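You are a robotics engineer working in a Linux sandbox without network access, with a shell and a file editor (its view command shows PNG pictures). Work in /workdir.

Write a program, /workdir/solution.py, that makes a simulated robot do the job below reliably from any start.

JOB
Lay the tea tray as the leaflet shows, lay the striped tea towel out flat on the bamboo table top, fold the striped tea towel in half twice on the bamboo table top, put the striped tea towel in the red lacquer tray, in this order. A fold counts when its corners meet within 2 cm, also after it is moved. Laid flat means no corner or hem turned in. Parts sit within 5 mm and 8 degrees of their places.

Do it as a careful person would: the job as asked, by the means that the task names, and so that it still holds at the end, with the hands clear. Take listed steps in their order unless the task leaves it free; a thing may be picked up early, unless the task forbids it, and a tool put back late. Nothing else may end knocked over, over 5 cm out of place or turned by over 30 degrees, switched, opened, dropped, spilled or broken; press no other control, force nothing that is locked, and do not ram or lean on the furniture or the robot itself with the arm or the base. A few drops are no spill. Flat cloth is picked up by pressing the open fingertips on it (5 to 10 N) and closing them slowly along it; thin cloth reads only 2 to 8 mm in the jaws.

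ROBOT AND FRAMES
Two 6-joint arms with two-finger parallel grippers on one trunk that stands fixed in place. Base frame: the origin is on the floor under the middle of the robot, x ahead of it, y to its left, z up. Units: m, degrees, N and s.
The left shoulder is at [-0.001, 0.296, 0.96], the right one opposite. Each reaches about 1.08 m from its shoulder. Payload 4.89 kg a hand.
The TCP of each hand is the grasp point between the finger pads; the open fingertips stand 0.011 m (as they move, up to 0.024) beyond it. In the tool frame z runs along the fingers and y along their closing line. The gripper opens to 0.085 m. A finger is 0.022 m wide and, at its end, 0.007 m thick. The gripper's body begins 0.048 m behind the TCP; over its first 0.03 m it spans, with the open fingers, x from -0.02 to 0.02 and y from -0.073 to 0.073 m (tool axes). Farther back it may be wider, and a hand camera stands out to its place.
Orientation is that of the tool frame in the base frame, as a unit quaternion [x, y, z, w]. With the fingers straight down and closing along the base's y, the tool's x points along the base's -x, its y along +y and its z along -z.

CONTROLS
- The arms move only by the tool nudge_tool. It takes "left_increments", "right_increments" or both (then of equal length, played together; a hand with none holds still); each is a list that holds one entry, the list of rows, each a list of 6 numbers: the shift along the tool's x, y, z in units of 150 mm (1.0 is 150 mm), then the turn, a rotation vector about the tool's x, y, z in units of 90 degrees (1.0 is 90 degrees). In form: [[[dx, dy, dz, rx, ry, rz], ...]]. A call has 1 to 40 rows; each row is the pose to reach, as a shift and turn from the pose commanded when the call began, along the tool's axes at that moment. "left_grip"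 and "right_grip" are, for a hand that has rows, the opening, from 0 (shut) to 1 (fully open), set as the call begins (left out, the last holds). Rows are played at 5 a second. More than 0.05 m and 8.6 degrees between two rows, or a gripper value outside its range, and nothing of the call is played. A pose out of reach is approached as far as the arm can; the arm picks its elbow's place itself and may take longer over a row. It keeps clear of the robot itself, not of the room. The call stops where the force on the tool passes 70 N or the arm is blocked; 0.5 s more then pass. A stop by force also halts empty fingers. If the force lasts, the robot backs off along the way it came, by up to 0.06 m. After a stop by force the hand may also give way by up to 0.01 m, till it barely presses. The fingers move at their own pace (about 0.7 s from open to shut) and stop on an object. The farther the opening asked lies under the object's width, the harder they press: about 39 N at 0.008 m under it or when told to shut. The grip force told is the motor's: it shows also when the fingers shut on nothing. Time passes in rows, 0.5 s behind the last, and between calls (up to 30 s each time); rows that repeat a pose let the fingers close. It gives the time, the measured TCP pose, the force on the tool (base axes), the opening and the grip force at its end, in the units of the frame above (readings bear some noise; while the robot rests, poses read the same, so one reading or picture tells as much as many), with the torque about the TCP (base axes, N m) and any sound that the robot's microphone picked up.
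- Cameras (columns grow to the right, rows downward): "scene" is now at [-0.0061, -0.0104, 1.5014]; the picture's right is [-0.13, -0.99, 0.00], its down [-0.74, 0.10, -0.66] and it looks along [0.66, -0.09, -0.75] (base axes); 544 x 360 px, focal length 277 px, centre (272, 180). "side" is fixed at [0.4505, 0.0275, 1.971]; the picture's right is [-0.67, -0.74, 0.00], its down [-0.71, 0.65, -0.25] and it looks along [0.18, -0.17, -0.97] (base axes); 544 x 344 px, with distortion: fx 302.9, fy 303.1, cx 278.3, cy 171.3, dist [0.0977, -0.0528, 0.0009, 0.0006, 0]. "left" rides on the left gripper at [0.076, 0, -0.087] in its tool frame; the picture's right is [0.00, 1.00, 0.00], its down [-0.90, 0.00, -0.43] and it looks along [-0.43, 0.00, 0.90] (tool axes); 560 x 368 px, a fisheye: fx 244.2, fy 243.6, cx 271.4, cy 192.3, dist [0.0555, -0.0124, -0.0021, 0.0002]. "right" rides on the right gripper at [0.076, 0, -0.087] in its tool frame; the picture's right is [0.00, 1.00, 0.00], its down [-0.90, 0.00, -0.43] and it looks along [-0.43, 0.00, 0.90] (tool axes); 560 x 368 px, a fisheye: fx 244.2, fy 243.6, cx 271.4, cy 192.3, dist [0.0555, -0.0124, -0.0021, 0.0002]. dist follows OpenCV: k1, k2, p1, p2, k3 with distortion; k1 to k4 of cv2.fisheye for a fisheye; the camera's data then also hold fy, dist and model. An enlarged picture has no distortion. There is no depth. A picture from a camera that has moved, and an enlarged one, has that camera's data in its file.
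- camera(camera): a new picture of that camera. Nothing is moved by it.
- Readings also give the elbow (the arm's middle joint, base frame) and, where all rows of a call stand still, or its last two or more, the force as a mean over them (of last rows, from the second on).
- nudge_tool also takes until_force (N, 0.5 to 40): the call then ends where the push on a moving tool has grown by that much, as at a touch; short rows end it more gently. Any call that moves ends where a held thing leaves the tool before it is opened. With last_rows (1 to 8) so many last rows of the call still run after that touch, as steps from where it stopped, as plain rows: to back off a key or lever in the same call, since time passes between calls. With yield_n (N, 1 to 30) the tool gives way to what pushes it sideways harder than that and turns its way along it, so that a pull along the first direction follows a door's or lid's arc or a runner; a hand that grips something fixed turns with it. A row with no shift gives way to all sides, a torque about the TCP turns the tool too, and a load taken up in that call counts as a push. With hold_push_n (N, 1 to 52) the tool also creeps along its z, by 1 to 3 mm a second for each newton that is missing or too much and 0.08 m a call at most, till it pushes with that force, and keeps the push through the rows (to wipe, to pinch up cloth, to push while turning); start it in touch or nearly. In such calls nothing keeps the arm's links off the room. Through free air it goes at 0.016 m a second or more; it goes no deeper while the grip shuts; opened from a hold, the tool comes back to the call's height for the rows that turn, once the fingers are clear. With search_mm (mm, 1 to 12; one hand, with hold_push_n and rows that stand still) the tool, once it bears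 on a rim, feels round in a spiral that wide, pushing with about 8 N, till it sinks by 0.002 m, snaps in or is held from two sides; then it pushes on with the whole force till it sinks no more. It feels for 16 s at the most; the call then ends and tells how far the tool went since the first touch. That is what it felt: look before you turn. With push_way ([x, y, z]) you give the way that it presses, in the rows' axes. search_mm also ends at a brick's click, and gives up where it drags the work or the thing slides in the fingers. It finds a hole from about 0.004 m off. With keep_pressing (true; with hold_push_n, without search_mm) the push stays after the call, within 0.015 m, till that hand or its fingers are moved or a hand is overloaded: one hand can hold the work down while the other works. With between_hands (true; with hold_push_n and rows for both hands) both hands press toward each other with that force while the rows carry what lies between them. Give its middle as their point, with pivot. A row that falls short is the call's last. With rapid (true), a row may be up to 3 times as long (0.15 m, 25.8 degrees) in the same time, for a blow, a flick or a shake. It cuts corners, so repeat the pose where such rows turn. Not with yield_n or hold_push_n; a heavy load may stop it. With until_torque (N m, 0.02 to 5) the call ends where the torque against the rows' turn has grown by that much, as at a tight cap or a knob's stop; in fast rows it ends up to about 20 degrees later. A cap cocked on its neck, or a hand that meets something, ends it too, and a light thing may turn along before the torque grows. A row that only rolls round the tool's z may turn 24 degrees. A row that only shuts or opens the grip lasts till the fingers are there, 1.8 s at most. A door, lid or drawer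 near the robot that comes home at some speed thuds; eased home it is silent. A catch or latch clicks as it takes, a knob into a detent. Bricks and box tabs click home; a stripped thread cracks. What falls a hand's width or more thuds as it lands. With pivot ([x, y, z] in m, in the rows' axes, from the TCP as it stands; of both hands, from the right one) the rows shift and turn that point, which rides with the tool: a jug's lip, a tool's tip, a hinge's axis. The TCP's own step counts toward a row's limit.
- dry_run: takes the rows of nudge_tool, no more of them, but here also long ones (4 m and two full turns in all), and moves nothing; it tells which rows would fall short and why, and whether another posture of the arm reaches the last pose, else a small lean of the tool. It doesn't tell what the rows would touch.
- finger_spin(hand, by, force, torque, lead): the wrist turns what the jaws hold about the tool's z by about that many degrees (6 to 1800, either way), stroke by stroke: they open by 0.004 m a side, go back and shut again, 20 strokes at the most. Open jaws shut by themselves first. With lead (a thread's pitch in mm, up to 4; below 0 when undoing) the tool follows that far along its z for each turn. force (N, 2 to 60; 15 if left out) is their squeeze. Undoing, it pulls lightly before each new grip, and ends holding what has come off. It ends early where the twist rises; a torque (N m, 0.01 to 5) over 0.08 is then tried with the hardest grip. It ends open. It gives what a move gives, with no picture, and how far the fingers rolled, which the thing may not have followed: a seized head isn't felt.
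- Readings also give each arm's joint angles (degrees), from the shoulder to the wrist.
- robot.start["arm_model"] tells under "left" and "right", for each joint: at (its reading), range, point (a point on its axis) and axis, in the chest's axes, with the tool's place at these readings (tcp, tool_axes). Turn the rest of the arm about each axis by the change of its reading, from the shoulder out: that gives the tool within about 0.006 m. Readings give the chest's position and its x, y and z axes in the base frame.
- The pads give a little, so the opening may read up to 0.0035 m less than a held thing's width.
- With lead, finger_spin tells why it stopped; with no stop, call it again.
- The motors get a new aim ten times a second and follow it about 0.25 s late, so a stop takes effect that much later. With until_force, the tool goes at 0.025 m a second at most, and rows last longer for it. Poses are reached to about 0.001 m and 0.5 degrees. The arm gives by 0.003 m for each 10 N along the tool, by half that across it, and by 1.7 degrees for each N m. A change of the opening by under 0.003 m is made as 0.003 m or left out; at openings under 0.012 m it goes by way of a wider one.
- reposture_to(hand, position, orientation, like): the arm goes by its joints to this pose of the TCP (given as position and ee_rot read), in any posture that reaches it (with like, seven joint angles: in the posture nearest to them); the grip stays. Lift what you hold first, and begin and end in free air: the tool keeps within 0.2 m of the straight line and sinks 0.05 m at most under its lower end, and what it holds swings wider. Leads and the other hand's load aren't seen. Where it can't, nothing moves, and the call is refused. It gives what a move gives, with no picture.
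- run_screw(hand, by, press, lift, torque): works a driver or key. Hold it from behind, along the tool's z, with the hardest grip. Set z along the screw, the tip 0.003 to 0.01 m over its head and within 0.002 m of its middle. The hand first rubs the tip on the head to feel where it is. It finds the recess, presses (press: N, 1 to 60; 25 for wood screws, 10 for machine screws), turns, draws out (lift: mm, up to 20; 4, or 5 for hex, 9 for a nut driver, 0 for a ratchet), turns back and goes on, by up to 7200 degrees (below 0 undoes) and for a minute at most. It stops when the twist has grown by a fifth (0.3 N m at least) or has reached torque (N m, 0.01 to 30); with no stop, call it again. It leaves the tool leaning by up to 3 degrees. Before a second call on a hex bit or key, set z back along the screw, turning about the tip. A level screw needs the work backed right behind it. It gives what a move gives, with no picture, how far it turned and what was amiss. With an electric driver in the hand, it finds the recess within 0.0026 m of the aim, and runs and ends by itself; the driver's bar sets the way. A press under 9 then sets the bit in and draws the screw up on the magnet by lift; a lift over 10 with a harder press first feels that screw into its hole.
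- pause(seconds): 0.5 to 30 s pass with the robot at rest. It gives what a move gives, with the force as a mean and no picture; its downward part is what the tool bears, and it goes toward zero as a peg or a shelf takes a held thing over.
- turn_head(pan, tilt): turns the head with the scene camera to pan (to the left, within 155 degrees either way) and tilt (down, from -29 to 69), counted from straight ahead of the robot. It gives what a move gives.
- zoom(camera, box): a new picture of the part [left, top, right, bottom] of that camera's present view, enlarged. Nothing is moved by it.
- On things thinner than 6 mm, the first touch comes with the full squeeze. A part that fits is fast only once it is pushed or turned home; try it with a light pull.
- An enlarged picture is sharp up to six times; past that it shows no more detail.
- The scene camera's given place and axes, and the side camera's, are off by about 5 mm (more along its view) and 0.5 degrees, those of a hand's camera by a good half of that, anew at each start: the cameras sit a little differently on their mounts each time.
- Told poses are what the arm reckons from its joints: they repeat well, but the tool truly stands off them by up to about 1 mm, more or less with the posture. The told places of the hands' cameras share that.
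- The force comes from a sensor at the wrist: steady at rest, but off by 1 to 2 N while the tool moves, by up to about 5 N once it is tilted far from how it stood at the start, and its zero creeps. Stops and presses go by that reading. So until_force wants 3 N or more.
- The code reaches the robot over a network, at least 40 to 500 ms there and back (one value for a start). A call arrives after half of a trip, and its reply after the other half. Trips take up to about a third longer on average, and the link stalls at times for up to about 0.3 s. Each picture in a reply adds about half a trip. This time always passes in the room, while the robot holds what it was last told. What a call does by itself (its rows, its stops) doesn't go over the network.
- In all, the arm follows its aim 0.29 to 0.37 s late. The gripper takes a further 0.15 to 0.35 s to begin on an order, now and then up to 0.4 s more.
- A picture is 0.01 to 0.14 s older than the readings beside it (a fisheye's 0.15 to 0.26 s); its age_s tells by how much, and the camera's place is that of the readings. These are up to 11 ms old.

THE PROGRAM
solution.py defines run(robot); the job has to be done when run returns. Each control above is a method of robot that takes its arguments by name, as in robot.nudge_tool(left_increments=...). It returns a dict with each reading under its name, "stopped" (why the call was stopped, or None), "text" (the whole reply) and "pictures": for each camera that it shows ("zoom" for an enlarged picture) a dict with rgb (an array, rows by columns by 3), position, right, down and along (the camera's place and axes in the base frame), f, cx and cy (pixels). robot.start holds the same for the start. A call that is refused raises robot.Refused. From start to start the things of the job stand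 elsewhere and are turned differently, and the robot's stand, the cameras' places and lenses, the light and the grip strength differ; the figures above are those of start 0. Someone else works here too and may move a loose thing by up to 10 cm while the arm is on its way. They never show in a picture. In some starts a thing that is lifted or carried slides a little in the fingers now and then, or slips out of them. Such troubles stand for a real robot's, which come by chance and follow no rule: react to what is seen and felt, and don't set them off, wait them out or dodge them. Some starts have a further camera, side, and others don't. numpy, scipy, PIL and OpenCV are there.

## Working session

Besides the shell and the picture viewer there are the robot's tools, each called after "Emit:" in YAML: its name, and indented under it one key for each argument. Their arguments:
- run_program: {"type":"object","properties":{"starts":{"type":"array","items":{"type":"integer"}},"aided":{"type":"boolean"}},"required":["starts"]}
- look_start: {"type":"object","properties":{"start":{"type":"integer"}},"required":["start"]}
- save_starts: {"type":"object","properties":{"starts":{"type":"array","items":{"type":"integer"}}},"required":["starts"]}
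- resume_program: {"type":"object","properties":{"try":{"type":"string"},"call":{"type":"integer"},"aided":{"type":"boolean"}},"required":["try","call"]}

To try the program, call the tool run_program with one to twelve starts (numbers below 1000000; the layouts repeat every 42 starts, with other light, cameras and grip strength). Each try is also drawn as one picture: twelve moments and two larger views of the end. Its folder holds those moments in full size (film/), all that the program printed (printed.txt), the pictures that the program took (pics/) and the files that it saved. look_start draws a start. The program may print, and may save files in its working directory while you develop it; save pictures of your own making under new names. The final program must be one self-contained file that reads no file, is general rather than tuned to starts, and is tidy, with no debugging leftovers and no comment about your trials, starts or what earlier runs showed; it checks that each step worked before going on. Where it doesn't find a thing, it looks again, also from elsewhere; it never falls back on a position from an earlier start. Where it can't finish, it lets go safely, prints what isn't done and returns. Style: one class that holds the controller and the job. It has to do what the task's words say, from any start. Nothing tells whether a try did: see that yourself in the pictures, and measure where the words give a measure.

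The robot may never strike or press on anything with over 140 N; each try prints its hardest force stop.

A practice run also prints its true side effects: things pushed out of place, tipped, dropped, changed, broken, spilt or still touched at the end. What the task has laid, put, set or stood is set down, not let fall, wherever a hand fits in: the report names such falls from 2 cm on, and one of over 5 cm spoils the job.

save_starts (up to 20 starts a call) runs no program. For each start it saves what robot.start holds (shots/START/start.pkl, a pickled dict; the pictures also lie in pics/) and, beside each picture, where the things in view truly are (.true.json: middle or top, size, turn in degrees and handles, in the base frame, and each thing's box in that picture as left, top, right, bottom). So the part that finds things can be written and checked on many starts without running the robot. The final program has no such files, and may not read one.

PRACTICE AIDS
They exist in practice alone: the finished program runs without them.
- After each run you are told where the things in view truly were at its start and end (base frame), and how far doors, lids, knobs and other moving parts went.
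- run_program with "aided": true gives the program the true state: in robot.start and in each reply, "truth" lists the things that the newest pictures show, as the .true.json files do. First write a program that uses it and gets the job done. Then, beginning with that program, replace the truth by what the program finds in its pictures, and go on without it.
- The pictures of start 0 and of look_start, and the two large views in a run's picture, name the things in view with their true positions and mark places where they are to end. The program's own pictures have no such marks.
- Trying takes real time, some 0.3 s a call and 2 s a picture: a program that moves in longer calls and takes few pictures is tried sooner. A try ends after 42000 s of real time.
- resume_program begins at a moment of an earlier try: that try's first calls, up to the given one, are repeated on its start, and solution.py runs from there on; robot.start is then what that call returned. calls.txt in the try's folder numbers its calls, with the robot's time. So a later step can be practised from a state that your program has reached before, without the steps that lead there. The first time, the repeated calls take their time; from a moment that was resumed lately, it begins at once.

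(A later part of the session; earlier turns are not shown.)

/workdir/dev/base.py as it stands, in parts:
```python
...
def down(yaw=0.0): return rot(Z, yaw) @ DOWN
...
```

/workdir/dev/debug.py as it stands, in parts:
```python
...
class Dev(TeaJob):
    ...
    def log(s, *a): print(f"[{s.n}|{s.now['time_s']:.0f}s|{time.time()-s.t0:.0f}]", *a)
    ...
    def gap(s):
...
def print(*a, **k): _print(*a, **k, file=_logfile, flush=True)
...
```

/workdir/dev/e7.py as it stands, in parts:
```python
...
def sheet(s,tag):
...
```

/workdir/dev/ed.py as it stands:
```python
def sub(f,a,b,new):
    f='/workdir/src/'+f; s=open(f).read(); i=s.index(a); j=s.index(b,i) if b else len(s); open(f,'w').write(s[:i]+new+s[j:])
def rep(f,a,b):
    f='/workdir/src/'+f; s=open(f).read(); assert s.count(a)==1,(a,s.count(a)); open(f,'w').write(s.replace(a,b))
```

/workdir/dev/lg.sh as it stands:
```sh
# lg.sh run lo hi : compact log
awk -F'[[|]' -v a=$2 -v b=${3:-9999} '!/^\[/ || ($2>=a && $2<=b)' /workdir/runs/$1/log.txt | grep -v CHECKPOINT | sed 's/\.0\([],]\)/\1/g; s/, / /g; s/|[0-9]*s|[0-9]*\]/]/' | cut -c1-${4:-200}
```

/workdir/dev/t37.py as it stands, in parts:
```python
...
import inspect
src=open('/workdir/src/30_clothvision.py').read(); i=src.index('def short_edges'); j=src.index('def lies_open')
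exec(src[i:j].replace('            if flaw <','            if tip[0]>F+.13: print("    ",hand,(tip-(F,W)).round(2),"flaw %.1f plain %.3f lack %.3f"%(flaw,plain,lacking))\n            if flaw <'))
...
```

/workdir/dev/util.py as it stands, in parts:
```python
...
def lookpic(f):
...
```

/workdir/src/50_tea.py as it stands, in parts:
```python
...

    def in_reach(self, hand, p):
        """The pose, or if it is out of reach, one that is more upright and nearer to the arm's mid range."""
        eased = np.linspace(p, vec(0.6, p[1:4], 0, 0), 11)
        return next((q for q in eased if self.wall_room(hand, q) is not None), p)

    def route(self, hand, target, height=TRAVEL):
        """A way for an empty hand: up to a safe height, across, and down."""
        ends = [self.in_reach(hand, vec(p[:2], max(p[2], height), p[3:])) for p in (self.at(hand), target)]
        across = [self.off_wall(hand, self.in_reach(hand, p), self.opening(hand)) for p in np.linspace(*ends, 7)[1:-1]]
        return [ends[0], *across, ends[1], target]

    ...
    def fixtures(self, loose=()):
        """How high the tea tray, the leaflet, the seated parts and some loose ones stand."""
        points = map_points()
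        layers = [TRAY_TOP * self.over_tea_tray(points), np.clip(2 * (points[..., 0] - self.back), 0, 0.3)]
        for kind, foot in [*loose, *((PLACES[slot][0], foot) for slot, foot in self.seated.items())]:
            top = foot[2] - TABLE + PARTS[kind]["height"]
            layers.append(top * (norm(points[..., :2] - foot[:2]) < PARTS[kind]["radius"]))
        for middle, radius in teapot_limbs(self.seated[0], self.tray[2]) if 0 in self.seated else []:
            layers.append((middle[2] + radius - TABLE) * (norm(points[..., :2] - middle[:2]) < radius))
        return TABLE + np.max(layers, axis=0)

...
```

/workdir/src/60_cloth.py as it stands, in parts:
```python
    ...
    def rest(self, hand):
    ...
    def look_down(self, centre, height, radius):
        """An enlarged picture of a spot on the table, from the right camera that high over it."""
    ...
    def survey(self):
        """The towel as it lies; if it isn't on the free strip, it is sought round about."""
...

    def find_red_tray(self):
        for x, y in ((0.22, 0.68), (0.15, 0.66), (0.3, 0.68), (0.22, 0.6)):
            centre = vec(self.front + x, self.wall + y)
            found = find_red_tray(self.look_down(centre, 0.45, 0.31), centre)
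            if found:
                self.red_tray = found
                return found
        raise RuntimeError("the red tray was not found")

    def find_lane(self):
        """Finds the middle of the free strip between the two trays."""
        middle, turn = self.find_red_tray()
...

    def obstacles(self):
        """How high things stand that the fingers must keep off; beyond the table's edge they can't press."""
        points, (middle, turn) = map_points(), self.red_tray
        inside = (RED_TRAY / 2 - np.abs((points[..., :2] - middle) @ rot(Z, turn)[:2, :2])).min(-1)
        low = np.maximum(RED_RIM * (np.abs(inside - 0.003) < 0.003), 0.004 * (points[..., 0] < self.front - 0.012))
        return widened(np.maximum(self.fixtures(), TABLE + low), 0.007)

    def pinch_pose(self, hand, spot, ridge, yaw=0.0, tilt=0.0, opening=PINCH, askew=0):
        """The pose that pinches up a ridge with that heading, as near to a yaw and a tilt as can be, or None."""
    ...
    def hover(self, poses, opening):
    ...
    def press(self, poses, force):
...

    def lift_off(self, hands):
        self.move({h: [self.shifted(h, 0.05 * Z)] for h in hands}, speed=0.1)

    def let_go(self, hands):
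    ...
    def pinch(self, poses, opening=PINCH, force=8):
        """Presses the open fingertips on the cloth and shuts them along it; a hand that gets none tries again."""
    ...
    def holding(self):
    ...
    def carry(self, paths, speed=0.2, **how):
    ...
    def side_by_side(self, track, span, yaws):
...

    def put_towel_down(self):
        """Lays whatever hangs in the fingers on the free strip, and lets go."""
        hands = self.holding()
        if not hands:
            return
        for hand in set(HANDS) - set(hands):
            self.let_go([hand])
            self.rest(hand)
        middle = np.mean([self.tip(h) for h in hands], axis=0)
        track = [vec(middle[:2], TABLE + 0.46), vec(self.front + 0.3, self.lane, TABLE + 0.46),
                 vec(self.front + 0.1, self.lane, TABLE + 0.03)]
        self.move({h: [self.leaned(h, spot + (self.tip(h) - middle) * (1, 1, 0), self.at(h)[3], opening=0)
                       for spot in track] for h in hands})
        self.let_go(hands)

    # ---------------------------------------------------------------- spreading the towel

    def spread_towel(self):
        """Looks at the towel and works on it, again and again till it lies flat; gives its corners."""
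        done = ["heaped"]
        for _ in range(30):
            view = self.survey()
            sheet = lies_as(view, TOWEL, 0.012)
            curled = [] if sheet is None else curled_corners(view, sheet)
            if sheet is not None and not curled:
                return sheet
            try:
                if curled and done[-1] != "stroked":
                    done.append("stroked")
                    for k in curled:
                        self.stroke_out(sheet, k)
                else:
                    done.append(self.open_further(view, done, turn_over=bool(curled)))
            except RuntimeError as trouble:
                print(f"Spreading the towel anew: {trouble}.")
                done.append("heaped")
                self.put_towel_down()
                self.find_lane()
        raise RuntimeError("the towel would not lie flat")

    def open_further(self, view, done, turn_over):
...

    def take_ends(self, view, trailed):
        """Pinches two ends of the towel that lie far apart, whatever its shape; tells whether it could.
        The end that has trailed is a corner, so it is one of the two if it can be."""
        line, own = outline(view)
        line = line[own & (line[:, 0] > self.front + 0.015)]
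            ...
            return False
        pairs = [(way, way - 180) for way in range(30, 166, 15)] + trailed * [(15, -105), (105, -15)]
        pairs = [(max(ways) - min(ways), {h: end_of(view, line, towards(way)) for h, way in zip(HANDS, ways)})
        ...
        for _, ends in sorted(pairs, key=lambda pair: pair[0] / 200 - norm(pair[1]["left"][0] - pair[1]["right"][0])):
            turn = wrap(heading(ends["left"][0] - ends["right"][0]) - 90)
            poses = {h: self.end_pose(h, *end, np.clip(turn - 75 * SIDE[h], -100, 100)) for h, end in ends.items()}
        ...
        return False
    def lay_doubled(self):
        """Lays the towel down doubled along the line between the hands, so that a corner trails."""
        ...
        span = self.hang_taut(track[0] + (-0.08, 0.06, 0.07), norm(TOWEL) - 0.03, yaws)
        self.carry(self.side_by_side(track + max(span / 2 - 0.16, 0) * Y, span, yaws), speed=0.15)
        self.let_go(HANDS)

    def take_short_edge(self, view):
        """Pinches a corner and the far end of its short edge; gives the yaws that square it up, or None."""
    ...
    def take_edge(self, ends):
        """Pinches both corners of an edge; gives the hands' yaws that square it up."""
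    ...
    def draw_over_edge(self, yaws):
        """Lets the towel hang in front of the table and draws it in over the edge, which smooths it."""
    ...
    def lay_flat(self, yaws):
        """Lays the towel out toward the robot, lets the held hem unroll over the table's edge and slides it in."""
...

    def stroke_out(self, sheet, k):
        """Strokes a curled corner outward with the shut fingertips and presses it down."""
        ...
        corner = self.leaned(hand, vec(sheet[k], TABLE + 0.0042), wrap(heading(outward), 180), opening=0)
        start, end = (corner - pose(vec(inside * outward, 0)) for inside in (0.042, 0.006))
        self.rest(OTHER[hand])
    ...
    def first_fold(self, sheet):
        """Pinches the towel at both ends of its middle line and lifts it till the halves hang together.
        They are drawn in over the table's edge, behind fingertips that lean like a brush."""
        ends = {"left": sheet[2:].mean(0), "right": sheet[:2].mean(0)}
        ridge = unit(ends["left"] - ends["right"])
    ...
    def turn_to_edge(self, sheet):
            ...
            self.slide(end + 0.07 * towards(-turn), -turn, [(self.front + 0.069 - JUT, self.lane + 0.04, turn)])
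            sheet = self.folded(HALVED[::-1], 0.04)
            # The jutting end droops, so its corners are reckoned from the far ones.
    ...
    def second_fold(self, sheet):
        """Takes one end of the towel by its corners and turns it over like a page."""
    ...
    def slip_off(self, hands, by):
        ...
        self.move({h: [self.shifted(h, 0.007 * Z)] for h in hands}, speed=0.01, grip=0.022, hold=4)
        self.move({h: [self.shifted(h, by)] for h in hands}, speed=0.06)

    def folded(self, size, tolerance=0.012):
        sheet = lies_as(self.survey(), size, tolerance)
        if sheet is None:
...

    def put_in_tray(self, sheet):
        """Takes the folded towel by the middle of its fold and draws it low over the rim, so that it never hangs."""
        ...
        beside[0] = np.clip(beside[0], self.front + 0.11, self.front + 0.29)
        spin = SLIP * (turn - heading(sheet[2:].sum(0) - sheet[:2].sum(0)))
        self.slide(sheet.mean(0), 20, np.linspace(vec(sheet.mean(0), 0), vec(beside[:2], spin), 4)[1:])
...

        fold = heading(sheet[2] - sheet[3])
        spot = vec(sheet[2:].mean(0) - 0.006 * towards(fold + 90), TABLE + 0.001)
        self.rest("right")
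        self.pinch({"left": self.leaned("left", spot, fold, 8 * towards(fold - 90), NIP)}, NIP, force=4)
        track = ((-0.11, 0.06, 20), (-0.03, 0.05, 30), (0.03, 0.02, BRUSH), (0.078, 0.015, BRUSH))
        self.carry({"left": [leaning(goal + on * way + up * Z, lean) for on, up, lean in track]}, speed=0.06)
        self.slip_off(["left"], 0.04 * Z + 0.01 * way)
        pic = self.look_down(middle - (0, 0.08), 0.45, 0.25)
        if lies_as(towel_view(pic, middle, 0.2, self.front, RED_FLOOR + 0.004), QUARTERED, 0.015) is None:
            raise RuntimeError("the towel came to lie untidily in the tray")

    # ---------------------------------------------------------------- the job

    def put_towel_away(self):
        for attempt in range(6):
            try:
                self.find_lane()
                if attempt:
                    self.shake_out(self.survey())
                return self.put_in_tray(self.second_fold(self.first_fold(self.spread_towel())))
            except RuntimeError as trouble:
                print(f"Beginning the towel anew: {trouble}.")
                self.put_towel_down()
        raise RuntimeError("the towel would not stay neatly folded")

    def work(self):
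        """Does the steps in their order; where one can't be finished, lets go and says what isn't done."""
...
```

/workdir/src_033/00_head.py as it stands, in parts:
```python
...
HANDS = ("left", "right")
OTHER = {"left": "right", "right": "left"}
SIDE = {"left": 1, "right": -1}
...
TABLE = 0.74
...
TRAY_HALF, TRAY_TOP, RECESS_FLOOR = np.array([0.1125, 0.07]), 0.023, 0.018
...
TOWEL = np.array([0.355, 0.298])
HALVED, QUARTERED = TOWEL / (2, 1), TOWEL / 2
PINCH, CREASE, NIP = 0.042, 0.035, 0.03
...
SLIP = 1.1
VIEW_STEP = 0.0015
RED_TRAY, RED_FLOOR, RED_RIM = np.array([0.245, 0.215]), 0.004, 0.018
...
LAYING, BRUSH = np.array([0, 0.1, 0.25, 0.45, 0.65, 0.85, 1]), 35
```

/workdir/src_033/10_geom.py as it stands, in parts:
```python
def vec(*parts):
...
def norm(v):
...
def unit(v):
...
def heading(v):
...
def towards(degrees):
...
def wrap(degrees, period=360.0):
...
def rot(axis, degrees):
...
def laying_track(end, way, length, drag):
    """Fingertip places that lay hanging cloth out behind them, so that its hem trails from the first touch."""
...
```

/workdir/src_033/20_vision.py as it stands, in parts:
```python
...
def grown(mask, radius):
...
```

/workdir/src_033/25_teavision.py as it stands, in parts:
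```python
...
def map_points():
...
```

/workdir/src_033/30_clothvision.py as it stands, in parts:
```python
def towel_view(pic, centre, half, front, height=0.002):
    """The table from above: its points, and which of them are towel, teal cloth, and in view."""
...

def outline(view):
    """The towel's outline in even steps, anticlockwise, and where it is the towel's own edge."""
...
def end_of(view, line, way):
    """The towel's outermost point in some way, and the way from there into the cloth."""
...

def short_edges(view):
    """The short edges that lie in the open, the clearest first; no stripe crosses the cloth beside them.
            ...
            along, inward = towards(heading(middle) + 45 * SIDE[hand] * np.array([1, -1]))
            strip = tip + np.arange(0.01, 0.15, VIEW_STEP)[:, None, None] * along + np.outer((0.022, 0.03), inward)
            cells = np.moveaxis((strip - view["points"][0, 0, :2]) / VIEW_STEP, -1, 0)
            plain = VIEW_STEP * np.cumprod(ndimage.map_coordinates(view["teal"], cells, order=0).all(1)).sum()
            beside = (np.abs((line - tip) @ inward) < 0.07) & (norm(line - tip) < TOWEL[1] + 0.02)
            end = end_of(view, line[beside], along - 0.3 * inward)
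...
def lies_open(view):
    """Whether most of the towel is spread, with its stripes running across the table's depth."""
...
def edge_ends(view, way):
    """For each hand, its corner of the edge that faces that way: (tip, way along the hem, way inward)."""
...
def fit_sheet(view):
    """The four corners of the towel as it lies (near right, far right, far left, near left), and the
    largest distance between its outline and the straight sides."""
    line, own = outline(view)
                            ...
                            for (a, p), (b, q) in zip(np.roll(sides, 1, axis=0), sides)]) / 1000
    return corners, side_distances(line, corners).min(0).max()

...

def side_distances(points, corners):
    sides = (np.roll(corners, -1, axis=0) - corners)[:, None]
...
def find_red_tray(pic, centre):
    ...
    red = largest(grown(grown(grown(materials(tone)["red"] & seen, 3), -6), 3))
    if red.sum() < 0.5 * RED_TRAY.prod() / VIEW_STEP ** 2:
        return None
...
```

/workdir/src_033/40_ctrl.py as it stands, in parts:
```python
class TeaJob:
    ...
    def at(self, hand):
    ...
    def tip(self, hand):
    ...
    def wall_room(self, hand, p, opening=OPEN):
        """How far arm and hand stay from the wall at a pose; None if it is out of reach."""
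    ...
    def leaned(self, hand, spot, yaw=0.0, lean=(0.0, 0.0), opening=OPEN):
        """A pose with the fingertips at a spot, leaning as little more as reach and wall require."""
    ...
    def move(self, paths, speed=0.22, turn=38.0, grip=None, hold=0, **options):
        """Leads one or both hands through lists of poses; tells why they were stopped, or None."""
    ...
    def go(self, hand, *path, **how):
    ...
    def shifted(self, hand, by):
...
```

View /workdir/view/m.jpg

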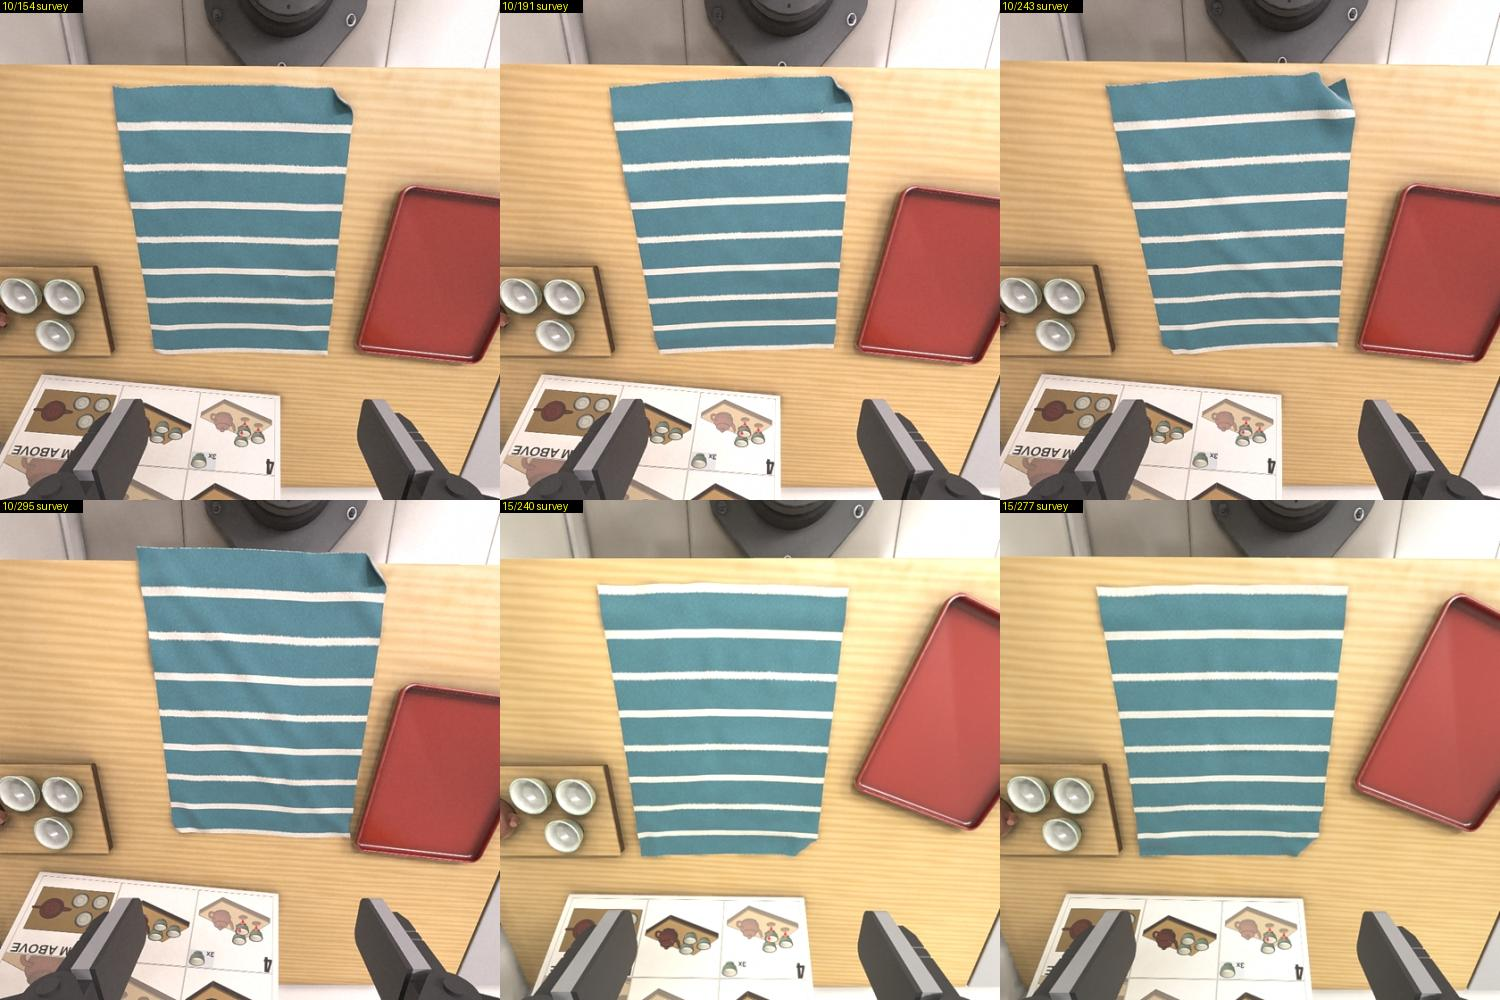

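```bash
cd /workdir/dev && cat > p_tmp.py <<'EOF'
from ed import *
sub('50_tea.py','    def in_reach','    def route','''    def in_reach(self, hand, p):
        """The pose, leaning as little more as the arm's reach requires."""
        outward = unit(p[:2] - self.arm[hand]["point"][0][:2])
        leaning = (p + vec(0, 0, 0, 0, more * outward) for more in sorted(range(-40, 41, 5), key=abs))
        return next((q for q in leaning if self.wall_room(hand, q) is not None), p)

''')
rep('60_cloth.py','''        self.move({h: [self.shifted(h, by)] for h in hands}, speed=0.06)
''','''        self.lift_off(hands, by, speed=0.06)
''')
rep('60_cloth.py','''    def lift_off(self, hands):
        self.move({h: [self.shifted(h, 0.05 * Z)] for h in hands}, speed=0.1)
''','''    def lift_off(self, hands, by=0.05 * Z, speed=0.1):
        self.move({h: [self.in_reach(h, self.shifted(h, by))] for h in hands}, speed)
''')
# flat test
sub('30_clothvision.py','    return corners, side_distances(line, corners).min(0).max()','def side_distances','''    plain = line[norm(line - corners[:, None]).min(0) > 0.04]
    return corners, side_distances(plain, corners).min(0).max(initial=0)


def lies_as(view, size, shorter=0.012, uneven=0.012):
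    """The towel's corners if it covers a neat rectangle of that size (along x, along y), else None."""
    corners, bulge = fit_sheet(view) or (np.zeros((4, 2)), np.inf)
    excess = norm(np.roll(corners, -1, axis=0) - corners) - np.tile(size, 2)
    return corners if bulge < uneven and -shorter < excess.min() and excess.max() < 0.012 else None


def corner_gaps(view, sheet):
    """How far the cloth stays from each corner; a curled one leaves a gap."""
    return norm(outline(view)[0] - sheet[:, None]).min(1)


''')
rep('30_clothvision.py','largest distance between its outline and the straight sides."""','largest distance between its outline and the straight sides, away from the corners."""')
rep('30_clothvision.py','red.sum() < 0.5 *','red.sum() < 0.25 *')
EOF
python3 p_tmp.py; cd ..; grep -h -B1 "SHEET" runs/033*/log.txt runs/03[012]*/log.txt runs/02[6-9]*/log.txt| grep -A1 "check[12]" | grep -v "^--" | sed 's/\.0\([],]\)/\1/g; s/, / /g; s/|[0-9]*s|[0-9]*\]/]/' | cut -c1-90 | paste - - | cut -c1-170
```

```text
[168] TOWEL check1 [[73 618 3] [71 609 4] [57 315 1] [56 321 6]] 0.5 0.751 [0.0224 0.0847]	[168] SHEET False ([176 286 178 307] 0.0057 [7 1 1 7]) area 1.001
[269] TOWEL check1 [[79 278 4] [67 299 1] [54 593 4] [54 574 3]] 0.51 0.77 [0.0216 0.0851]	[269] SHEET False ([176 287 178 319] 0.0144 [16 3 0 10]) area 1.005
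[210] TOWEL check1 [[70 613 1] [75 603 21] [70 312 2] [66 315 1]] 0.51 0.761 [0.0224 0.084	[210] SHEET True ([179 295 177 302] 0.0044 [7 1 1 4]) area 1.017
[219] TOWEL check1 [[326 575 1] [316 570 21] [28 594 2] [30 598 1]] 0.51 0.761 [0.0848 0.0	[219] SHEET True ([298 175 300 177] 0.0035 [1 2 3 5]) area 1.009
[228] TOWEL check1 [[293 581 1] [283 576 21] [-8 587 2] [-5 591 1]] 0.52 0.761 [0.0848 0.0	[228] SHEET True ([298 176 300 176] 0.0108 [5 2 3 7]) area 1.005
[237] TOWEL check1 [[279 581 1] [269 576 21] [-19 582 -4] [-17 586 -6]] 0.5 0.761 [0.0848 	[237] SHEET True ([294 177 294 176] 0.0171 [5 1 2 6]) area 0.991
[251] TOWEL check2 [[270 596 1] [265 595 10] [279 592 5] [277 590 8]] 0.26 0.759 [0.0196 0	[251] SHEET True ([149 179 148 182] 0.0038 [3 4 5 1]) area 1.027
[262] TOWEL check2 [[213 468 1] [213 474 12] [204 460 5] [203 464 8]] 0.26 0.759 [0.0853 0	[262] SHEET True ([179 151 182 148] 0.0038 [4 6 1 3]) area 1.036
[276] TOWEL check2 [[284 723 5] [284 728 15] [277 718 12] [277 723 15]] 0.26 0.765 [0.0224	[276] SHEET True ([179 154 176 147] 0.0034 [2 5 2 3]) area 1.027
[146] TOWEL check1 [[68 302 1] [71 317 3] [89 610 12] [68 599 1]] 0.52 0.754 [0.0217 0.085	[146] SHEET False ([177 299 176 312] 0.0149 [3 1 2 16]) area 1.028
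[259] TOWEL check1 [[67 602 1] [68 597 3] [70 300 5] [67 306 4]] 0.5 0.756 [0.022 0.0849]	[259] SHEET True ([177 295 175 303] 0.0042 [4 1 4 2]) area 1.009
[268] TOWEL check1 [[329 561 1] [324 560 3] [31 589 4] [37 591 3]] 0.51 0.756 [0.0853 0.08	[268] SHEET True ([295 174 301 175] 0.0038 [2 4 2 4]) area 1.000
[277] TOWEL check1 [[282 569 1] [277 567 3] [-19 573 -2] [-14 575 0]] 0.5 0.756 [0.0853 0.	[277] SHEET True ([287 176 300 175] 0.017 [6 5 2 7]) area 0.982
[374] TOWEL check1 [[71 612 2] [68 610 1] [67 315 1] [70 320 11]] 0.51 0.751 [0.0216 0.085	[374] SHEET True ([179 297 175 302] 0.0041 [6 1 2 5]) area 1.013
[383] TOWEL check1 [[325 571 2] [323 573 1] [32 602 1] [37 599 11]] 0.51 0.752 [0.0851 0.0	[383] SHEET True ([298 174 300 177] 0.0029 [1 2 3 5]) area 1.006
[392] TOWEL check1 [[277 583 2] [275 585 1] [-18 591 -5] [-14 588 11]] 0.5 0.751 [0.0851 0	[392] SHEET True ([293 174 296 179] 0.0177 [2 2 3 11]) area 0.989
[406] TOWEL check2 [[276 600 2] [273 602 1] [277 591 16] [273 595 4]] 0.26 0.758 [0.0196 0	[406] SHEET True ([147 177 146 183] 0.0026 [3 2 3 2]) area 1.016
[417] TOWEL check2 [[242 460 2] [244 462 1] [232 460 17] [237 464 4]] 0.26 0.759 [0.0851 0	[417] SHEET True ([178 150 182 148] 0.0031 [2 4 1 3]) area 1.030
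[431] TOWEL check2 [[233 723 6] [234 725 5] [227 725 20] [229 722 8]] 0.26 0.761 [0.0223 0	[431] SHEET True ([175 153 178 149] 0.002 [3 2 1 2]) area 1.024
[189] TOWEL check1 [[68 626 1] [73 617 12] [67 323 2] [66 328 1]] 0.51 0.752 [0.0225 0.085	[189] SHEET True ([179 298 177 307] 0.0042 [6 2 1 4]) area 1.031
[198] TOWEL check1 [[326 592 1] [317 586 13] [26 600 2] [31 601 1]] 0.51 0.753 [0.0848 0.0	[198] SHEET True ([298 178 305 176] 0.0035 [1 2 2 5]) area 1.020
[207] TOWEL check1 [[288 591 1] [279 586 12] [-14 600 0] [-9 601 -1]] 0.51 0.752 [0.0848 0	[207] SHEET True ([296 178 303 176] 0.0167 [5 2 2 4]) area 1.011
[221] TOWEL check2 [[284 602 1] [275 598 12] [284 599 10] [278 596 13]] 0.25 0.766 [0.0205	[221] SHEET True ([148 181 146 181] 0.0036 [5 2 5 1]) area 1.023
[232] TOWEL check2 [[335 470 1] [332 479 12] [330 470 11] [330 476 13]] 0.26 0.766 [0.0853	[232] SHEET True ([177 150 183 149] 0.004 [3 2 1 3]) area 1.037
[246] TOWEL check2 [[368 714 5] [366 722 15] [364 715 15] [374 749 11]] 0.27 0.779 [0.022 	[246] SHEET False ([180 166 175 153] 0.0045 [2 6 6 5]) area 1.081
[167] TOWEL check1 [[68 620 11] [72 606 11] [65 319 1] [65 324 6]] 0.52 0.754 [0.0217 0.08	[167] SHEET True ([177 294 179 304] 0.0055 [4 2 1 5]) area 1.018
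[176] TOWEL check1 [[327 575 9] [312 572 10] [29 609 1] [33 609 6]] 0.51 0.753 [0.0851 0.0	[176] SHEET True ([295 175 304 177] 0.0039 [2 1 4 4]) area 1.010
[185] TOWEL check1 [[273 588 11] [258 583 11] [-18 592 -19] [-21 593 -8]] 0.5 0.754 [0.085	[185] SHEET False ([275 176 294 178] 0.0162 [5 1 3 14]) area 0.956
[194] TOWEL check1 [[259 575 10] [244 570 10] [-11 592 -33] [-20 592 -25]] 0.47 0.754 [0.0	[194] SHEET False ([251 176 268 179] 0.0065 [2 1 4 10]) area 0.877
[203] TOWEL check1 [[238 572 11] [223 568 11] [-2 593 -57] [-5 593 -52]] 0.42 0.754 [0.085	[203] SHEET False ([227 176 246 179] 0.006 [2 1 4 7]) area 0.800
[167] TOWEL check1 [[68 619 11] [72 605 10] [67 318 1] [67 323 6]] 0.52 0.754 [0.0224 0.08	[167] SHEET True ([177 295 177 305] 0.0045 [4 3 0 4]) area 1.018
[176] TOWEL check1 [[326 574 9] [311 571 10] [29 608 1] [33 608 6]] 0.51 0.753 [0.0851 0.0	[176] SHEET True ([296 174 303 178] 0.0036 [3 1 4 5]) area 1.009
[185] TOWEL check1 [[283 585 10] [268 580 10] [-16 593 -6] [-13 593 3]] 0.51 0.754 [0.0851	[185] SHEET False ([292 174 300 178] 0.0168 [3 1 4 12]) area 0.994
[218] TOWEL check2 [[282 587 5] [271 586 5] [282 579 13] [282 582 7]] 0.26 0.757 [0.0203 0	[218] SHEET True ([148 178 148 183] 0.0029 [4 2 2 2]) area 1.030
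[167] TOWEL check1 [[69 619 11] [73 605 11] [67 318 1] [66 323 6]] 0.52 0.754 [0.0224 0.08	[167] SHEET True ([177 293 178 305] 0.0044 [5 2 0 4]) area 1.015
[167] TOWEL check1 [[68 619 10] [73 605 10] [68 318 1] [68 323 6]] 0.51 0.754 [0.0224 0.08	[167] SHEET True ([179 294 176 305] 0.0042 [5 3 0 4]) area 1.017
[176] TOWEL check1 [[314 586 9] [300 579 10] [18 543 1] [23 544 5]] 0.51 0.753 [0.0851 0.0	[176] SHEET True ([296 175 305 178] 0.0049 [2 1 5 4]) area 1.011
```

```bash
cd /workdir/dev && cat > p_tmp.py <<'EOF'
from ed import *
sub('30_clothvision.py','def lies_as','def corner_gaps','''def lies_as(view, size, slack=0.016, blunt=0.013):
    """The towel's corners if it covers a neat rectangle of that size (along x, along y), else None."""
    sheet, uneven = fit_sheet(view) or (None, np.inf)
    if uneven > slack or corner_gaps(view, sheet).max() > blunt:
        return None
    excess = norm(np.roll(sheet, -1, axis=0) - sheet) - np.tile(size, 2)
    return sheet if -slack < excess.min() and excess.max() < 0.012 else None


''')
rep('30_clothvision.py','''            strip = tip + np.arange(0.01, 0.15, VIEW_STEP)[:, None, None] * along + np.outer((0.022, 0.03), inward)
            cells = np.moveaxis((strip - view["points"][0, 0, :2]) / VIEW_STEP, -1, 0)
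            plain = VIEW_STEP * np.cumprod(ndimage.map_coordinates(view["teal"], cells, order=0).all(1)).sum()
''','''            plain = max(plain_length(view, tip + depth * inward, heading(along) + askew)
                        for depth in (0.02, 0.026) for askew in (-8, 0, 8))
''')
rep('30_clothvision.py','def short_edges','''def plain_length(view, start, way):
    """How far a narrow band runs from a point before it meets a stripe or leaves the cloth."""
    band = np.arange(0.01, 0.15, VIEW_STEP)[:, None, None] * towards(way) + np.outer((-0.004, 0.004), towards(way + 90))
    cells = np.moveaxis((start + band - view["points"][0, 0, :2]) / VIEW_STEP, -1, 0)
    return VIEW_STEP * np.cumprod(ndimage.map_coordinates(view["teal"], cells, order=0).all(1)).sum()


def short_edges''')
rep('60_cloth.py','''    def find_red_tray(self):
        for x, y in''','''    def find_red_tray(self):
        """Finds the red tray, and the middle of the free strip between it and the tea tray."""
        for x, y in''')
sub('60_cloth.py','''            if found:
                self.red_tray''','    def obstacles','''            if found:
                middle, turn = self.red_tray = found
                self.lane = (self.tray[1] + TRAY_HALF[0] + middle[1] - np.abs(towards(90 - turn)) @ RED_TRAY / 2) / 2
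                return found
        raise RuntimeError("the red tray was not found")

''')
sub('60_cloth.py','    def put_towel_down','    def take_ends','''    def put_towel_down(self):
        """Lays whatever hangs in the fingers in a streak on the free strip, and lets go."""
        hands = self.holding()
        if not hands:
            return
        for hand in set(HANDS) - set(hands):
            self.let_go([hand])
            self.rest(hand)
        middle = np.mean([self.tip(h) for h in hands], axis=0)
        aslant, length = (40, 0.42) if len(hands) == 1 else (0, 0.25)
        way = vec(towards(180 + aslant), 0)
        track = laying_track(vec(self.front + 0.2, self.lane, TABLE + 0.015) + length / 2 * way, way, length, 0)
        lifted = [vec(spot[:2], TABLE + length + 0.07) for spot in (middle, track[0])]
        self.move({h: [self.leaned(h, spot + (self.tip(h) - middle) * (1, 1, 0), self.at(h)[3], opening=0)
                       for spot in (*lifted, *track)] for h in hands}, speed=0.15)
        self.let_go(hands)

    def recover(self, trouble):
        """Frees the hands after a step has failed, and looks for the red tray unless the towel hides it."""
        print(f"Taking the towel anew: {trouble}.")
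        self.put_towel_down()
        with contextlib.suppress(RuntimeError):
            self.find_red_tray()

    # ---------------------------------------------------------------- spreading the towel

    def spread_towel(self, lying):
        """Looks at the towel and works on it, again and again till it lies flat; gives its corners."""
        done = [lying]
        for _ in range(30):
            view = self.survey()
            sheet = lies_as(view, TOWEL, 0.012, 0.035)
            gaps = np.zeros(4) if sheet is None else corner_gaps(view, sheet)
            curled = np.flatnonzero(gaps > 0.0072 + 0.001 * min(done.count("stroked"), 4))
            if sheet is not None and len(curled) == 0:
                return sheet
            try:
                if len(curled) and done[-1] != "stroked":
                    done.append("stroked")
                    for k in curled:
                        self.stroke_out(sheet, k, gaps[k])
                else:
                    done.append(self.open_further(view, done, turn_over=len(curled) > 0))
            except RuntimeError as trouble:
                done.append("heaped")
                self.recover(trouble)
        raise RuntimeError("the towel would not lie flat")

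    def open_further(self, view, done, turn_over):
        """Takes the towel by the best hold that it offers and lays it anew; tells how it was laid.
        The edge that trailed last is the cleanest; taken by its near edge, the towel is drawn in face down."""
        drawn = done[-1] == "drawn"
        ends = edge_ends(view, -X if drawn or turn_over else X) if lies_open(view) else None
        whole = ends and norm(ends["left"][0] - ends["right"][0]) > TOWEL[1] - (0.05 if drawn else 0.025)
        if whole and drawn:
            self.lay_flat(self.take_edge(ends))
            return "flat"
        if whole and done[-4:].count("flat") < 2:
            yaws = self.take_edge(ends)
        else:
            yaws = done[-1] == "doubled" and self.take_short_edge(view)
        if yaws:
            self.draw_over_edge(yaws)
            return "drawn"
        tangled = done[-2:] == 2 * ["doubled"] or extent(view) < 0.33
        due = done == ["heaped"] or done[-3:] == 3 * ["shaken"]
        if (due or not tangled) and self.take_ends(view):
            self.lay_doubled()
            return "doubled"
        self.shake_out(view)
        return "shaken"

    def shake_out(self, view):
        """Lifts the towel by its top layer, near its far end, so that its folds fall open and a corner trails."""
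        cloth = view["points"][grown(view["towel"], -10)][::50, :2]
        for spot in sorted(cloth, key=lambda spot: -spot @ towards(25)):
            hand = "left" if spot[1] > self.lane else "right"
            p = self.pinch_pose(hand, spot, 0, askew=90)
            if p is not None:
                self.rest(OTHER[hand])
                self.pinch({hand: p}, force=6)
                return self.put_towel_down()
        raise RuntimeError("the towel lies where it can't be pinched")

''')
rep('60_cloth.py','''    def take_ends(self, view, trailed):
        """Pinches two ends of the towel that lie far apart, whatever its shape; tells whether it could.
        The end that has trailed is a corner, so it is one of the two if it can be."""''','''    def take_ends(self, view):
        """Pinches two ends of the towel that lie far apart, whatever its shape; tells whether it could."""''')
sub('60_cloth.py','        pairs = [(way, way - 180)','            turn = wrap(heading(ends["left"]','''        pairs = [{h: end_of(view, line, SIDE[h] * towards(way)) for h in HANDS} for way in range(30, 166, 15)]
        for ends in sorted(pairs, key=lambda ends: -norm(ends["left"][0] - ends["right"][0])):
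''')
rep('30_clothvision.py','def outline','''def extent(view):
    """The towel's greatest length as it lies."""
    return np.ptp(view["points"][view["towel"]][:, :2] @ towards(np.arange(0, 180, 10)).T, axis=0).max()


def outline''')
rep('60_cloth.py','''        self.carry(self.side_by_side(track + max(span / 2 - 0.16, 0) * Y, span, yaws), speed=0.15)
''','''        # A wide span passes left of the tea tray, and ends right of a red tray that stands near the edge.
        back = np.interp(self.red_tray[0][0] - self.front, (0.22, 0.26), (2, 1))
        aside = max(span / 2 - 0.16, 0) * (1 - back * LAYING ** 2)
        self.carry(self.side_by_side(track + np.outer(aside, Y), span, yaws), speed=0.15)
''')
rep('60_cloth.py','def stroke_out(self, sheet, k):','def stroke_out(self, sheet, k, gap):')
rep('60_cloth.py','for inside in (0.042, 0.006))','for inside in (0.022 + 2 * gap, 0.006))')
rep('60_cloth.py','ends = {"left": sheet[2:].mean(0), "right": sheet[:2].mean(0)}','ends = {"left": sheet[2:].mean(0) + (0.002, 0), "right": sheet[:2].mean(0) + (0.002, 0)}')
rep('60_cloth.py','self.folded(HALVED[::-1], 0.04)','self.folded(HALVED[::-1], slack=0.04, blunt=0.04)')
rep('60_cloth.py','''    def folded(self, size, tolerance=0.012):
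        sheet = lies_as(self.survey(), size, tolerance)''','''    def folded(self, size, **tolerances):
        sheet = lies_as(self.survey(), size, **tolerances)''')
rep('60_cloth.py','spin = SLIP * (turn - heading(sheet[2:].sum(0) - sheet[:2].sum(0)))','spin = turn - heading(sheet[2:].sum(0) - sheet[:2].sum(0))')
rep('60_cloth.py','''        fold = heading(sheet[2] - sheet[3])
        spot = vec(sheet[2:].mean(0) - 0.006 * towards(fold + 90), TABLE + 0.001)
        self.rest("right")
        self.pinch({"left": self.leaned("left", spot, fold, 8 * towards(fold - 90), NIP)}, NIP, force=4)
''','''        self.take_fold(sheet[2:].mean(0), heading(sheet[2] - sheet[3]))
''')
rep('60_cloth.py','    def put_in_tray','''    def take_fold(self, spot, fold):
        """Shuts the left fingers on a fold step by step, so that the inner one stays where it pins all layers."""
        inward = towards(fold - 90)
        poses = {"left": self.leaned("left", vec(spot + 0.006 * inward, TABLE + 0.002), fold, 4 * inward, NIP)}
        self.rest("right")
        self.hover(poses, NIP)
        self.press(poses, 4)
        for opening in (0.024, 0.018, 0.012, 0):
            self.go("left", self.shifted("left", vec(0.003 * inward, 0)), speed=0.01, grip=opening, hold=3, hold_push_n=4)

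    def put_in_tray''')
sub('60_cloth.py','        pic = self.look_down(middle - (0, 0.08)','    def work','''        pic = self.look_down(middle - (0, 0.08), 0.45, 0.25)
        sheet = lies_as(towel_view(pic, middle, 0.2, self.front, RED_FLOOR + 0.004), QUARTERED)
        if sheet is None or depth_in(find_red_tray(pic, middle) or self.find_red_tray(), sheet).min() < 0:
            raise RuntimeError("the towel came to lie untidily in the tray")

    # ---------------------------------------------------------------- the job

    def put_towel_away(self):
        self.find_red_tray()
        for lying in ["heaped"] + 5 * ["doubled"]:
            try:
                return self.put_in_tray(self.second_fold(self.first_fold(self.spread_towel(lying))))
            except RuntimeError as trouble:
                self.recover(trouble)
        raise RuntimeError("the towel would not stay neatly folded")

''')
rep('60_cloth.py','''        points, (middle, turn) = map_points(), self.red_tray
        inside = (RED_TRAY / 2 - np.abs((points[..., :2] - middle) @ rot(Z, turn)[:2, :2])).min(-1)
        low = np.maximum(RED_RIM * (np.abs(inside - 0.003) < 0.003), 0.004 * (points[..., 0] < self.front - 0.012))
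''','''        points = map_points()
        rim = np.abs(depth_in(self.red_tray, points) - 0.003) < 0.003
        low = np.maximum(RED_RIM * rim, 0.004 * (points[..., 0] < self.front - 0.012))
''')
open('/workdir/src/30_clothvision.py','a').write('''

def depth_in(red_tray, points):
    """How far inside the red tray's outline points lie."""
    middle, turn = red_tray
    return (RED_TRAY / 2 - np.abs((points[..., :2] - middle) @ rot(Z, turn)[:2, :2])).min(-1)
''')
EOF
python3 p_tmp.py; cat > t38.py <<'EOF'
# short edge detection vs truth on all surveys after lay_doubled / fold 1
exec(open('/workdir/dev/util.py').read())
old={}; exec(''.join(open(f).read() for f in sorted(glob.glob('/workdir/src_033/[0-3]*.py'))),old)
for d in sorted(sum((glob.glob('/workdir/runs/'+a+'*') for a in sys.argv[1:]),[])):
    S=sorted(glob.glob(d+'/state*.pkl'))
    if not S: continue
    s=pickle.load(open(S[0],'rb')); F=s['front']; last=''; row=d.split('/')[-1]+' '
    for l in open(d+'/log.txt'):
        if '] lay_doubled' in l: last='D'
        if 'SHEET' in l and last=='D' or 'TOWEL check1' in l:
            n=int(l[1:].split('|')[0]); p=lookpic(f'{d}/look{n:03d}.pkl'); v=towel_view(p,vec(F+.2,s['lane']+.03),.31,F)
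            c=np.array(p['truth']['striped tea towel'][0]['own_corners'])[:,:2]
            def q(E):
                if not E: return '-'
                i=norm(c-E[0][1]).argmin(); j={0:3,3:0,1:2,2:1}[i]
                return '%d/%d'%(100*norm(c[i]-E[0][1]),100*norm(c[j]-E[0][4][0]))
            a,b=q(old['short_edges'](v)),q(short_edges(v)); row+=f' {last}{n}:{a}'+(f'=>{b}' if a!=b else ''); last=''
    print(row)
EOF
python3 t38.py 025 033
```

```text
025_start0  D132:0/1 D147:0/0 201:-
025_start1  D116:-=>1/1 D131:- D146:0/1 209:- D247:0/0 D277:0/1
025_start13  D128:0/0 D158:0/0 221:- D241:0/0 295:- D315:- D330:- D345:- D360:- D375:- D390:- D405:- D420:-
025_start17  D132:- D147:- D162:0/0 216:- D252:0/0
025_start21  D116:0/2 216:- D236:- D251:- D266:- D281:- D296:- D311:- D326:- D341:- D356:0/2
025_start3  D118:0/1=>0/0 D133:0/1 187:- D228:-=>13/11 D243:0/0 297:- D338:0/18 D368:0/0
025_start4  D112:1/1 166:- D187:1/1 D223:- D238:- D253:- D268:1/1 D298:0/1 D328:0/2 D358:-=>2/3
025_start5  D131:0/0 185:- D205:0/0
025_start7  D131:0/20 D146:-=>2/0 D161:-=>1/0 D176:-=>1/0 D191:-=>2/0 D206:-=>2/0 D221:-=>2/0 D236:-=>2/0 D251:-=>2/0 D266:-=>2/0 D281:- D296:- D311:- D326:0/0=>3/0 D356:- D371:- D386:- D401:0/13
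025_start8  D128:0/0 182:-
025_start9  D116:0/42 D146:- D161:0/2 215:- D252:0/0 343:- D364:0/0 D379:2/0
033_start10  D117:0/0 D206:1/0 D258:0/1 D310:-=>0/0 D325:-=>2/0 D340:- D355:- D370:-
033_start11  D116:0/4 D146:0/2 D240:- D255:- D270:- D285:0/4 D315:1/1
033_start12  D116:0/0 168:17/16 D217:0/1 269:0/2=>17/15 D300:- D315:1/0 D345:0/4
033_start14  D131:0/0 D215:- D230:- D245:- D260:-=>0/1 D275:- D304:-=>0/0 D319:3/1 D349:0/3
033_start15  D116:0/2 D198:0/2 D292:0/1 D307:2/0 D322:- D337:- D352:1/0
033_start18  D116:0/0 D207:- D222:0/1 D301:- D316:0/3 D346:1/1
033_start2  D116:0/0 D149:0/0 210:17/16 219:17/16 228:0/0 237:0/1
033_start21  D116:0/0 146:17/15 D177:0/5 D207:2/0 259:17/16 268:17/15 277:0/0 D324:- D339:- D354:-=>2/7 D369:0/1
033_start24  D241:0/5 D256:0/2 D271:1/0 374:17/16 383:17/16 392:0/0
033_start29  D128:0/1 189:17/17 198:17/16 207:0/0
033_start31  D144:0/0 D237:- D252:-=>0/2 D267:-=>3/2 D282:0/1 D312:-=>1/0 D327:0/4 D357:- D372:1/3=>4/0
033_start6  D147:0/0 D238:- D253:0/0 D337:- D352:2/0 D382:0/1 D397:-=>0/3
```

```bash
cd /workdir; for f in runs/033*/log.txt; do grep -B4 "\] shake_out" $f | grep "pinch {" | sed 's/.*} *//' | tr '\n' ' '; done; echo; for s in 6 11 14 31; do sh dev/lg.sh 033_start$s 200 300 400 | grep -E "pinch \{|TOWEL carry|hang_taut|shake" | sed 's/{.*}//; s/\[\[.*\]\]//' | tr '\n' ' ' | sed 's/TOWEL carry//g' | cut -c1-1500; echo; done
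```

```text
[0.0036] [0.002] [0.0029] [0.002] [0.0032] [0.0024] [0.0019] [0.0024] [0.0015] [0.0019] [0.0036] [0.0032] [0.0025] 
[201]   0.49 0.77 [0.0025 0.0029] [215] pinch   [0.0032] [221] shake_out ['view'] -> None [227] pinch   [0.0044 0.004] [229]   0.17 1.097 [0.004 0.0036] [231]   0.15 1.088 [0.004 0.0036] [231] hang_taut [[0.8052 -0.1729 1.0578] 0.4335 ] -> 0.2331 [233]   0.3 0.789 [0.0036 0.0036] [242] pinch   [0.0032 0.0087] [244]   0.23 1.072 [0.0029 0.0025] [246]   0.16 1.076 [0.0029 0.0025] [246] hang_taut [[0.8052 -0.1729 1.0578] 0.4335 ] -> 0.4209 [248]   0.39 0.774 [0.0029 0.0025] [257] pinch   [0.0065 0.004] [259]   0.14 1.118 [0.0015 0.0036] [261]   0.13 1.119 [0.0021 0.004] [261] hang_taut [[0.637 -0.2329 1.11] 0.268 ] -> 0.2012 [263]   0.89 0.768 [0.0015 0.0036] [272] pinch   [0.0032 0.0025] [274]   0.12 1.112 [0.0029 0.0025] [276]   0.11 1.116 [0.0029 0.0025] [276] hang_taut [[0.787 -0.2329 1.1] 0.268 ] -> 0.2564 [278]   0.12 1.117 [0.0029 0.0025] [280]   0.9 0.772 [0.0029 0.0025] [294] pinch   [0.0025 0.0025] [296]   0.08 0.952 [0.0025 0.0025] [298]   0.49 0.768 [0.0025 0.0025] 

[200]   0.5 0.762 [0.0024 0.0024] [216] pinch   [0.0036] [222] shake_out ['view'] -> None [229] pinch   [0.0044 0.01] [231]   0.15 1.087 [0.004 0.0024] [233]   0.15 1.083 [0.004 0.0024] [233] hang_taut [[0.7032 -0.0797 1.0578] 0.4335 ] -> 0.2218 [235]   0.22 0.786 [0.004 0.0024] [244] pinch   [0.0036 0.0056] [246]   0.13 1.079 [0.0032 0.0028] [248]   0.15 1.079 [0.0028 0.0028] [248] hang_taut [[0.7032 -0.0797 1.0578] 0.4335 ] -> 0.2212 [250]   0.21 0.78 [0.0028 0.0028] [259] pinch   [0.0068 0.0096] [261]   0.14 1.083 [0.0024 0.0032] [263]   0.16 1.107 [0.0024 0.0032] [263] hang_taut [[0.7032 -0.0797 1.0578] 0.4335 ] -> 0.2472 [265]   0.18 0.812 [0.0024 0.0032] [274] pinch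   [0.0108 0.0028] [276]   0.15 1.074 [0.008 0.0028] [278]   0.14 1.084 [0.0052 0.0028] [278] hang_taut [[0.7032 -0.0797 1.0578] 0.4335 ] -> 0.215 [280]   0.33 0.794 [0.0052 0.0028] [289] pinch   [0.0028 0.0052] [291]   0.12 1.126 [0.0028 0.0044] [293]   0.13 1.127 [0.0028 0.0044] [293] hang_taut [[0.535 -0.1397 1.11] 0.268 ] -> 0.1604 [295]   0.6 0.776 [0.0028 0.0044] 

[204] pinch   [0.0068 0.0072] [206]   0.15 1.095 [0.0064 0.0056] [208]   0.13 1.096 [0.0064 0.0056] [208] hang_taut [[0.7532 -0.1285 1.0578] 0.4335 ] -> 0.2521 [210]   0.14 0.798 [0.0064 0.0056] [219] pinch   [0.0048 0.008] [221]   0.18 1.087 [0.0044 0.0076] [223]   0.15 1.089 [0.0044 0.0076] [223] hang_taut [[0.7532 -0.1285 1.0578] 0.4335 ] -> 0.2706 [225]   0.19 0.789 [0.0044 0.0076] [234] pinch   [0.008 0.0044] [236]   0.19 1.09 [0.0036 0.0044] [238]   0.17 1.091 [0.0036 0.0044] [238] hang_taut [[0.7532 -0.1285 1.0578] 0.4335 ] -> 0.2626 [240]   0.25 0.794 [0.0036 0.0044] [249] pinch   [0.0096 0.0027] [251]   0.18 1.097 [0.0056 0.0027] [253]   0.16 1.099 [0.0056 0.0027] [253] hang_taut [[0.7532 -0.1285 1.0578] 0.4335 ] -> 0.268 [255]   0.4 0.799 [0.0056 0.0027] [264] pinch   [0.0108 0.002] [266]   0.19 1.11 [0.0096 0.0016] [268]   0.19 1.113 [0.0068 0.0016] [268] hang_taut [[0.7532 -0.1285 1.0578] 0.4335 ] -> 0.3105 [270]   0.34 0.811 [0.0068 0.0016] [280] pinch   [0.0032] [286] shake_out ['view'] -> None [293] pinch   [0.0068 0.0032] [295]   0.14 1.093 [0.0064 0.0032] [297]   0.16 1.084 [0.0064 0.0032] [297] hang_taut [[0.7532 -0.1285 1.0578] 0.4335 ] -> 0.2515 [299]   0.27 0.786 [0.0064 0.0032] 

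[213] pinch   [0.0036] [219] shake_out ['view'] -> None [226] pinch   [0.0043 0.0041] [228]   0.18 1.079 [0.0041 0.0041] [230]   0.19 1.083 [0.0041 0.0041] [230] hang_taut [[0.8032 -0.1286 1.0578] 0.4335 ] -> 0.2953 [232]   0.27 0.785 [0.0041 0.0041] [241] pinch   [0.0028 0.0052] [243]   0.2 1.073 [0.0024 0.0052] [245]   0.18 1.074 [0.0024 0.0052] [245] hang_taut [[0.8032 -0.1286 1.0578] 0.4335 ] -> 0.2816 [247]   0.41 0.774 [0.0024 0.0052] [256] pinch   [0.0024 0.0052] [258]   0.19 1.082 [0.0024 0.0052] [260]   0.11 1.083 [0.0024 0.0048] [260] hang_taut [[0.8032 -0.1286 1.0578] 0.4335 ] -> 0.2811 [262]   0.67 0.783 [0.0024 0.0048] [271] pinch   [0.0032 0.0043] [273]   0.18 1.086 [0.002 0.0043] [275]   0.19 1.088 [0.002 0.0043] [275] hang_taut [[0.8032 -0.1286 1.0578] 0.4335 ] -> 0.3909 [277]   0.37 0.787 [0.002 0.0043] [286] pinch   [0.0028 0.0043] [288]   0.13 1.128 [0.0028 0.0041] [290]   0.13 1.128 [0.0028 0.0041] [290] hang_taut [[0.635 -0.1886 1.11] 0.268 ] -> 0.189 [292]   0.73 0.776 [0.0028 0.0041] 
```

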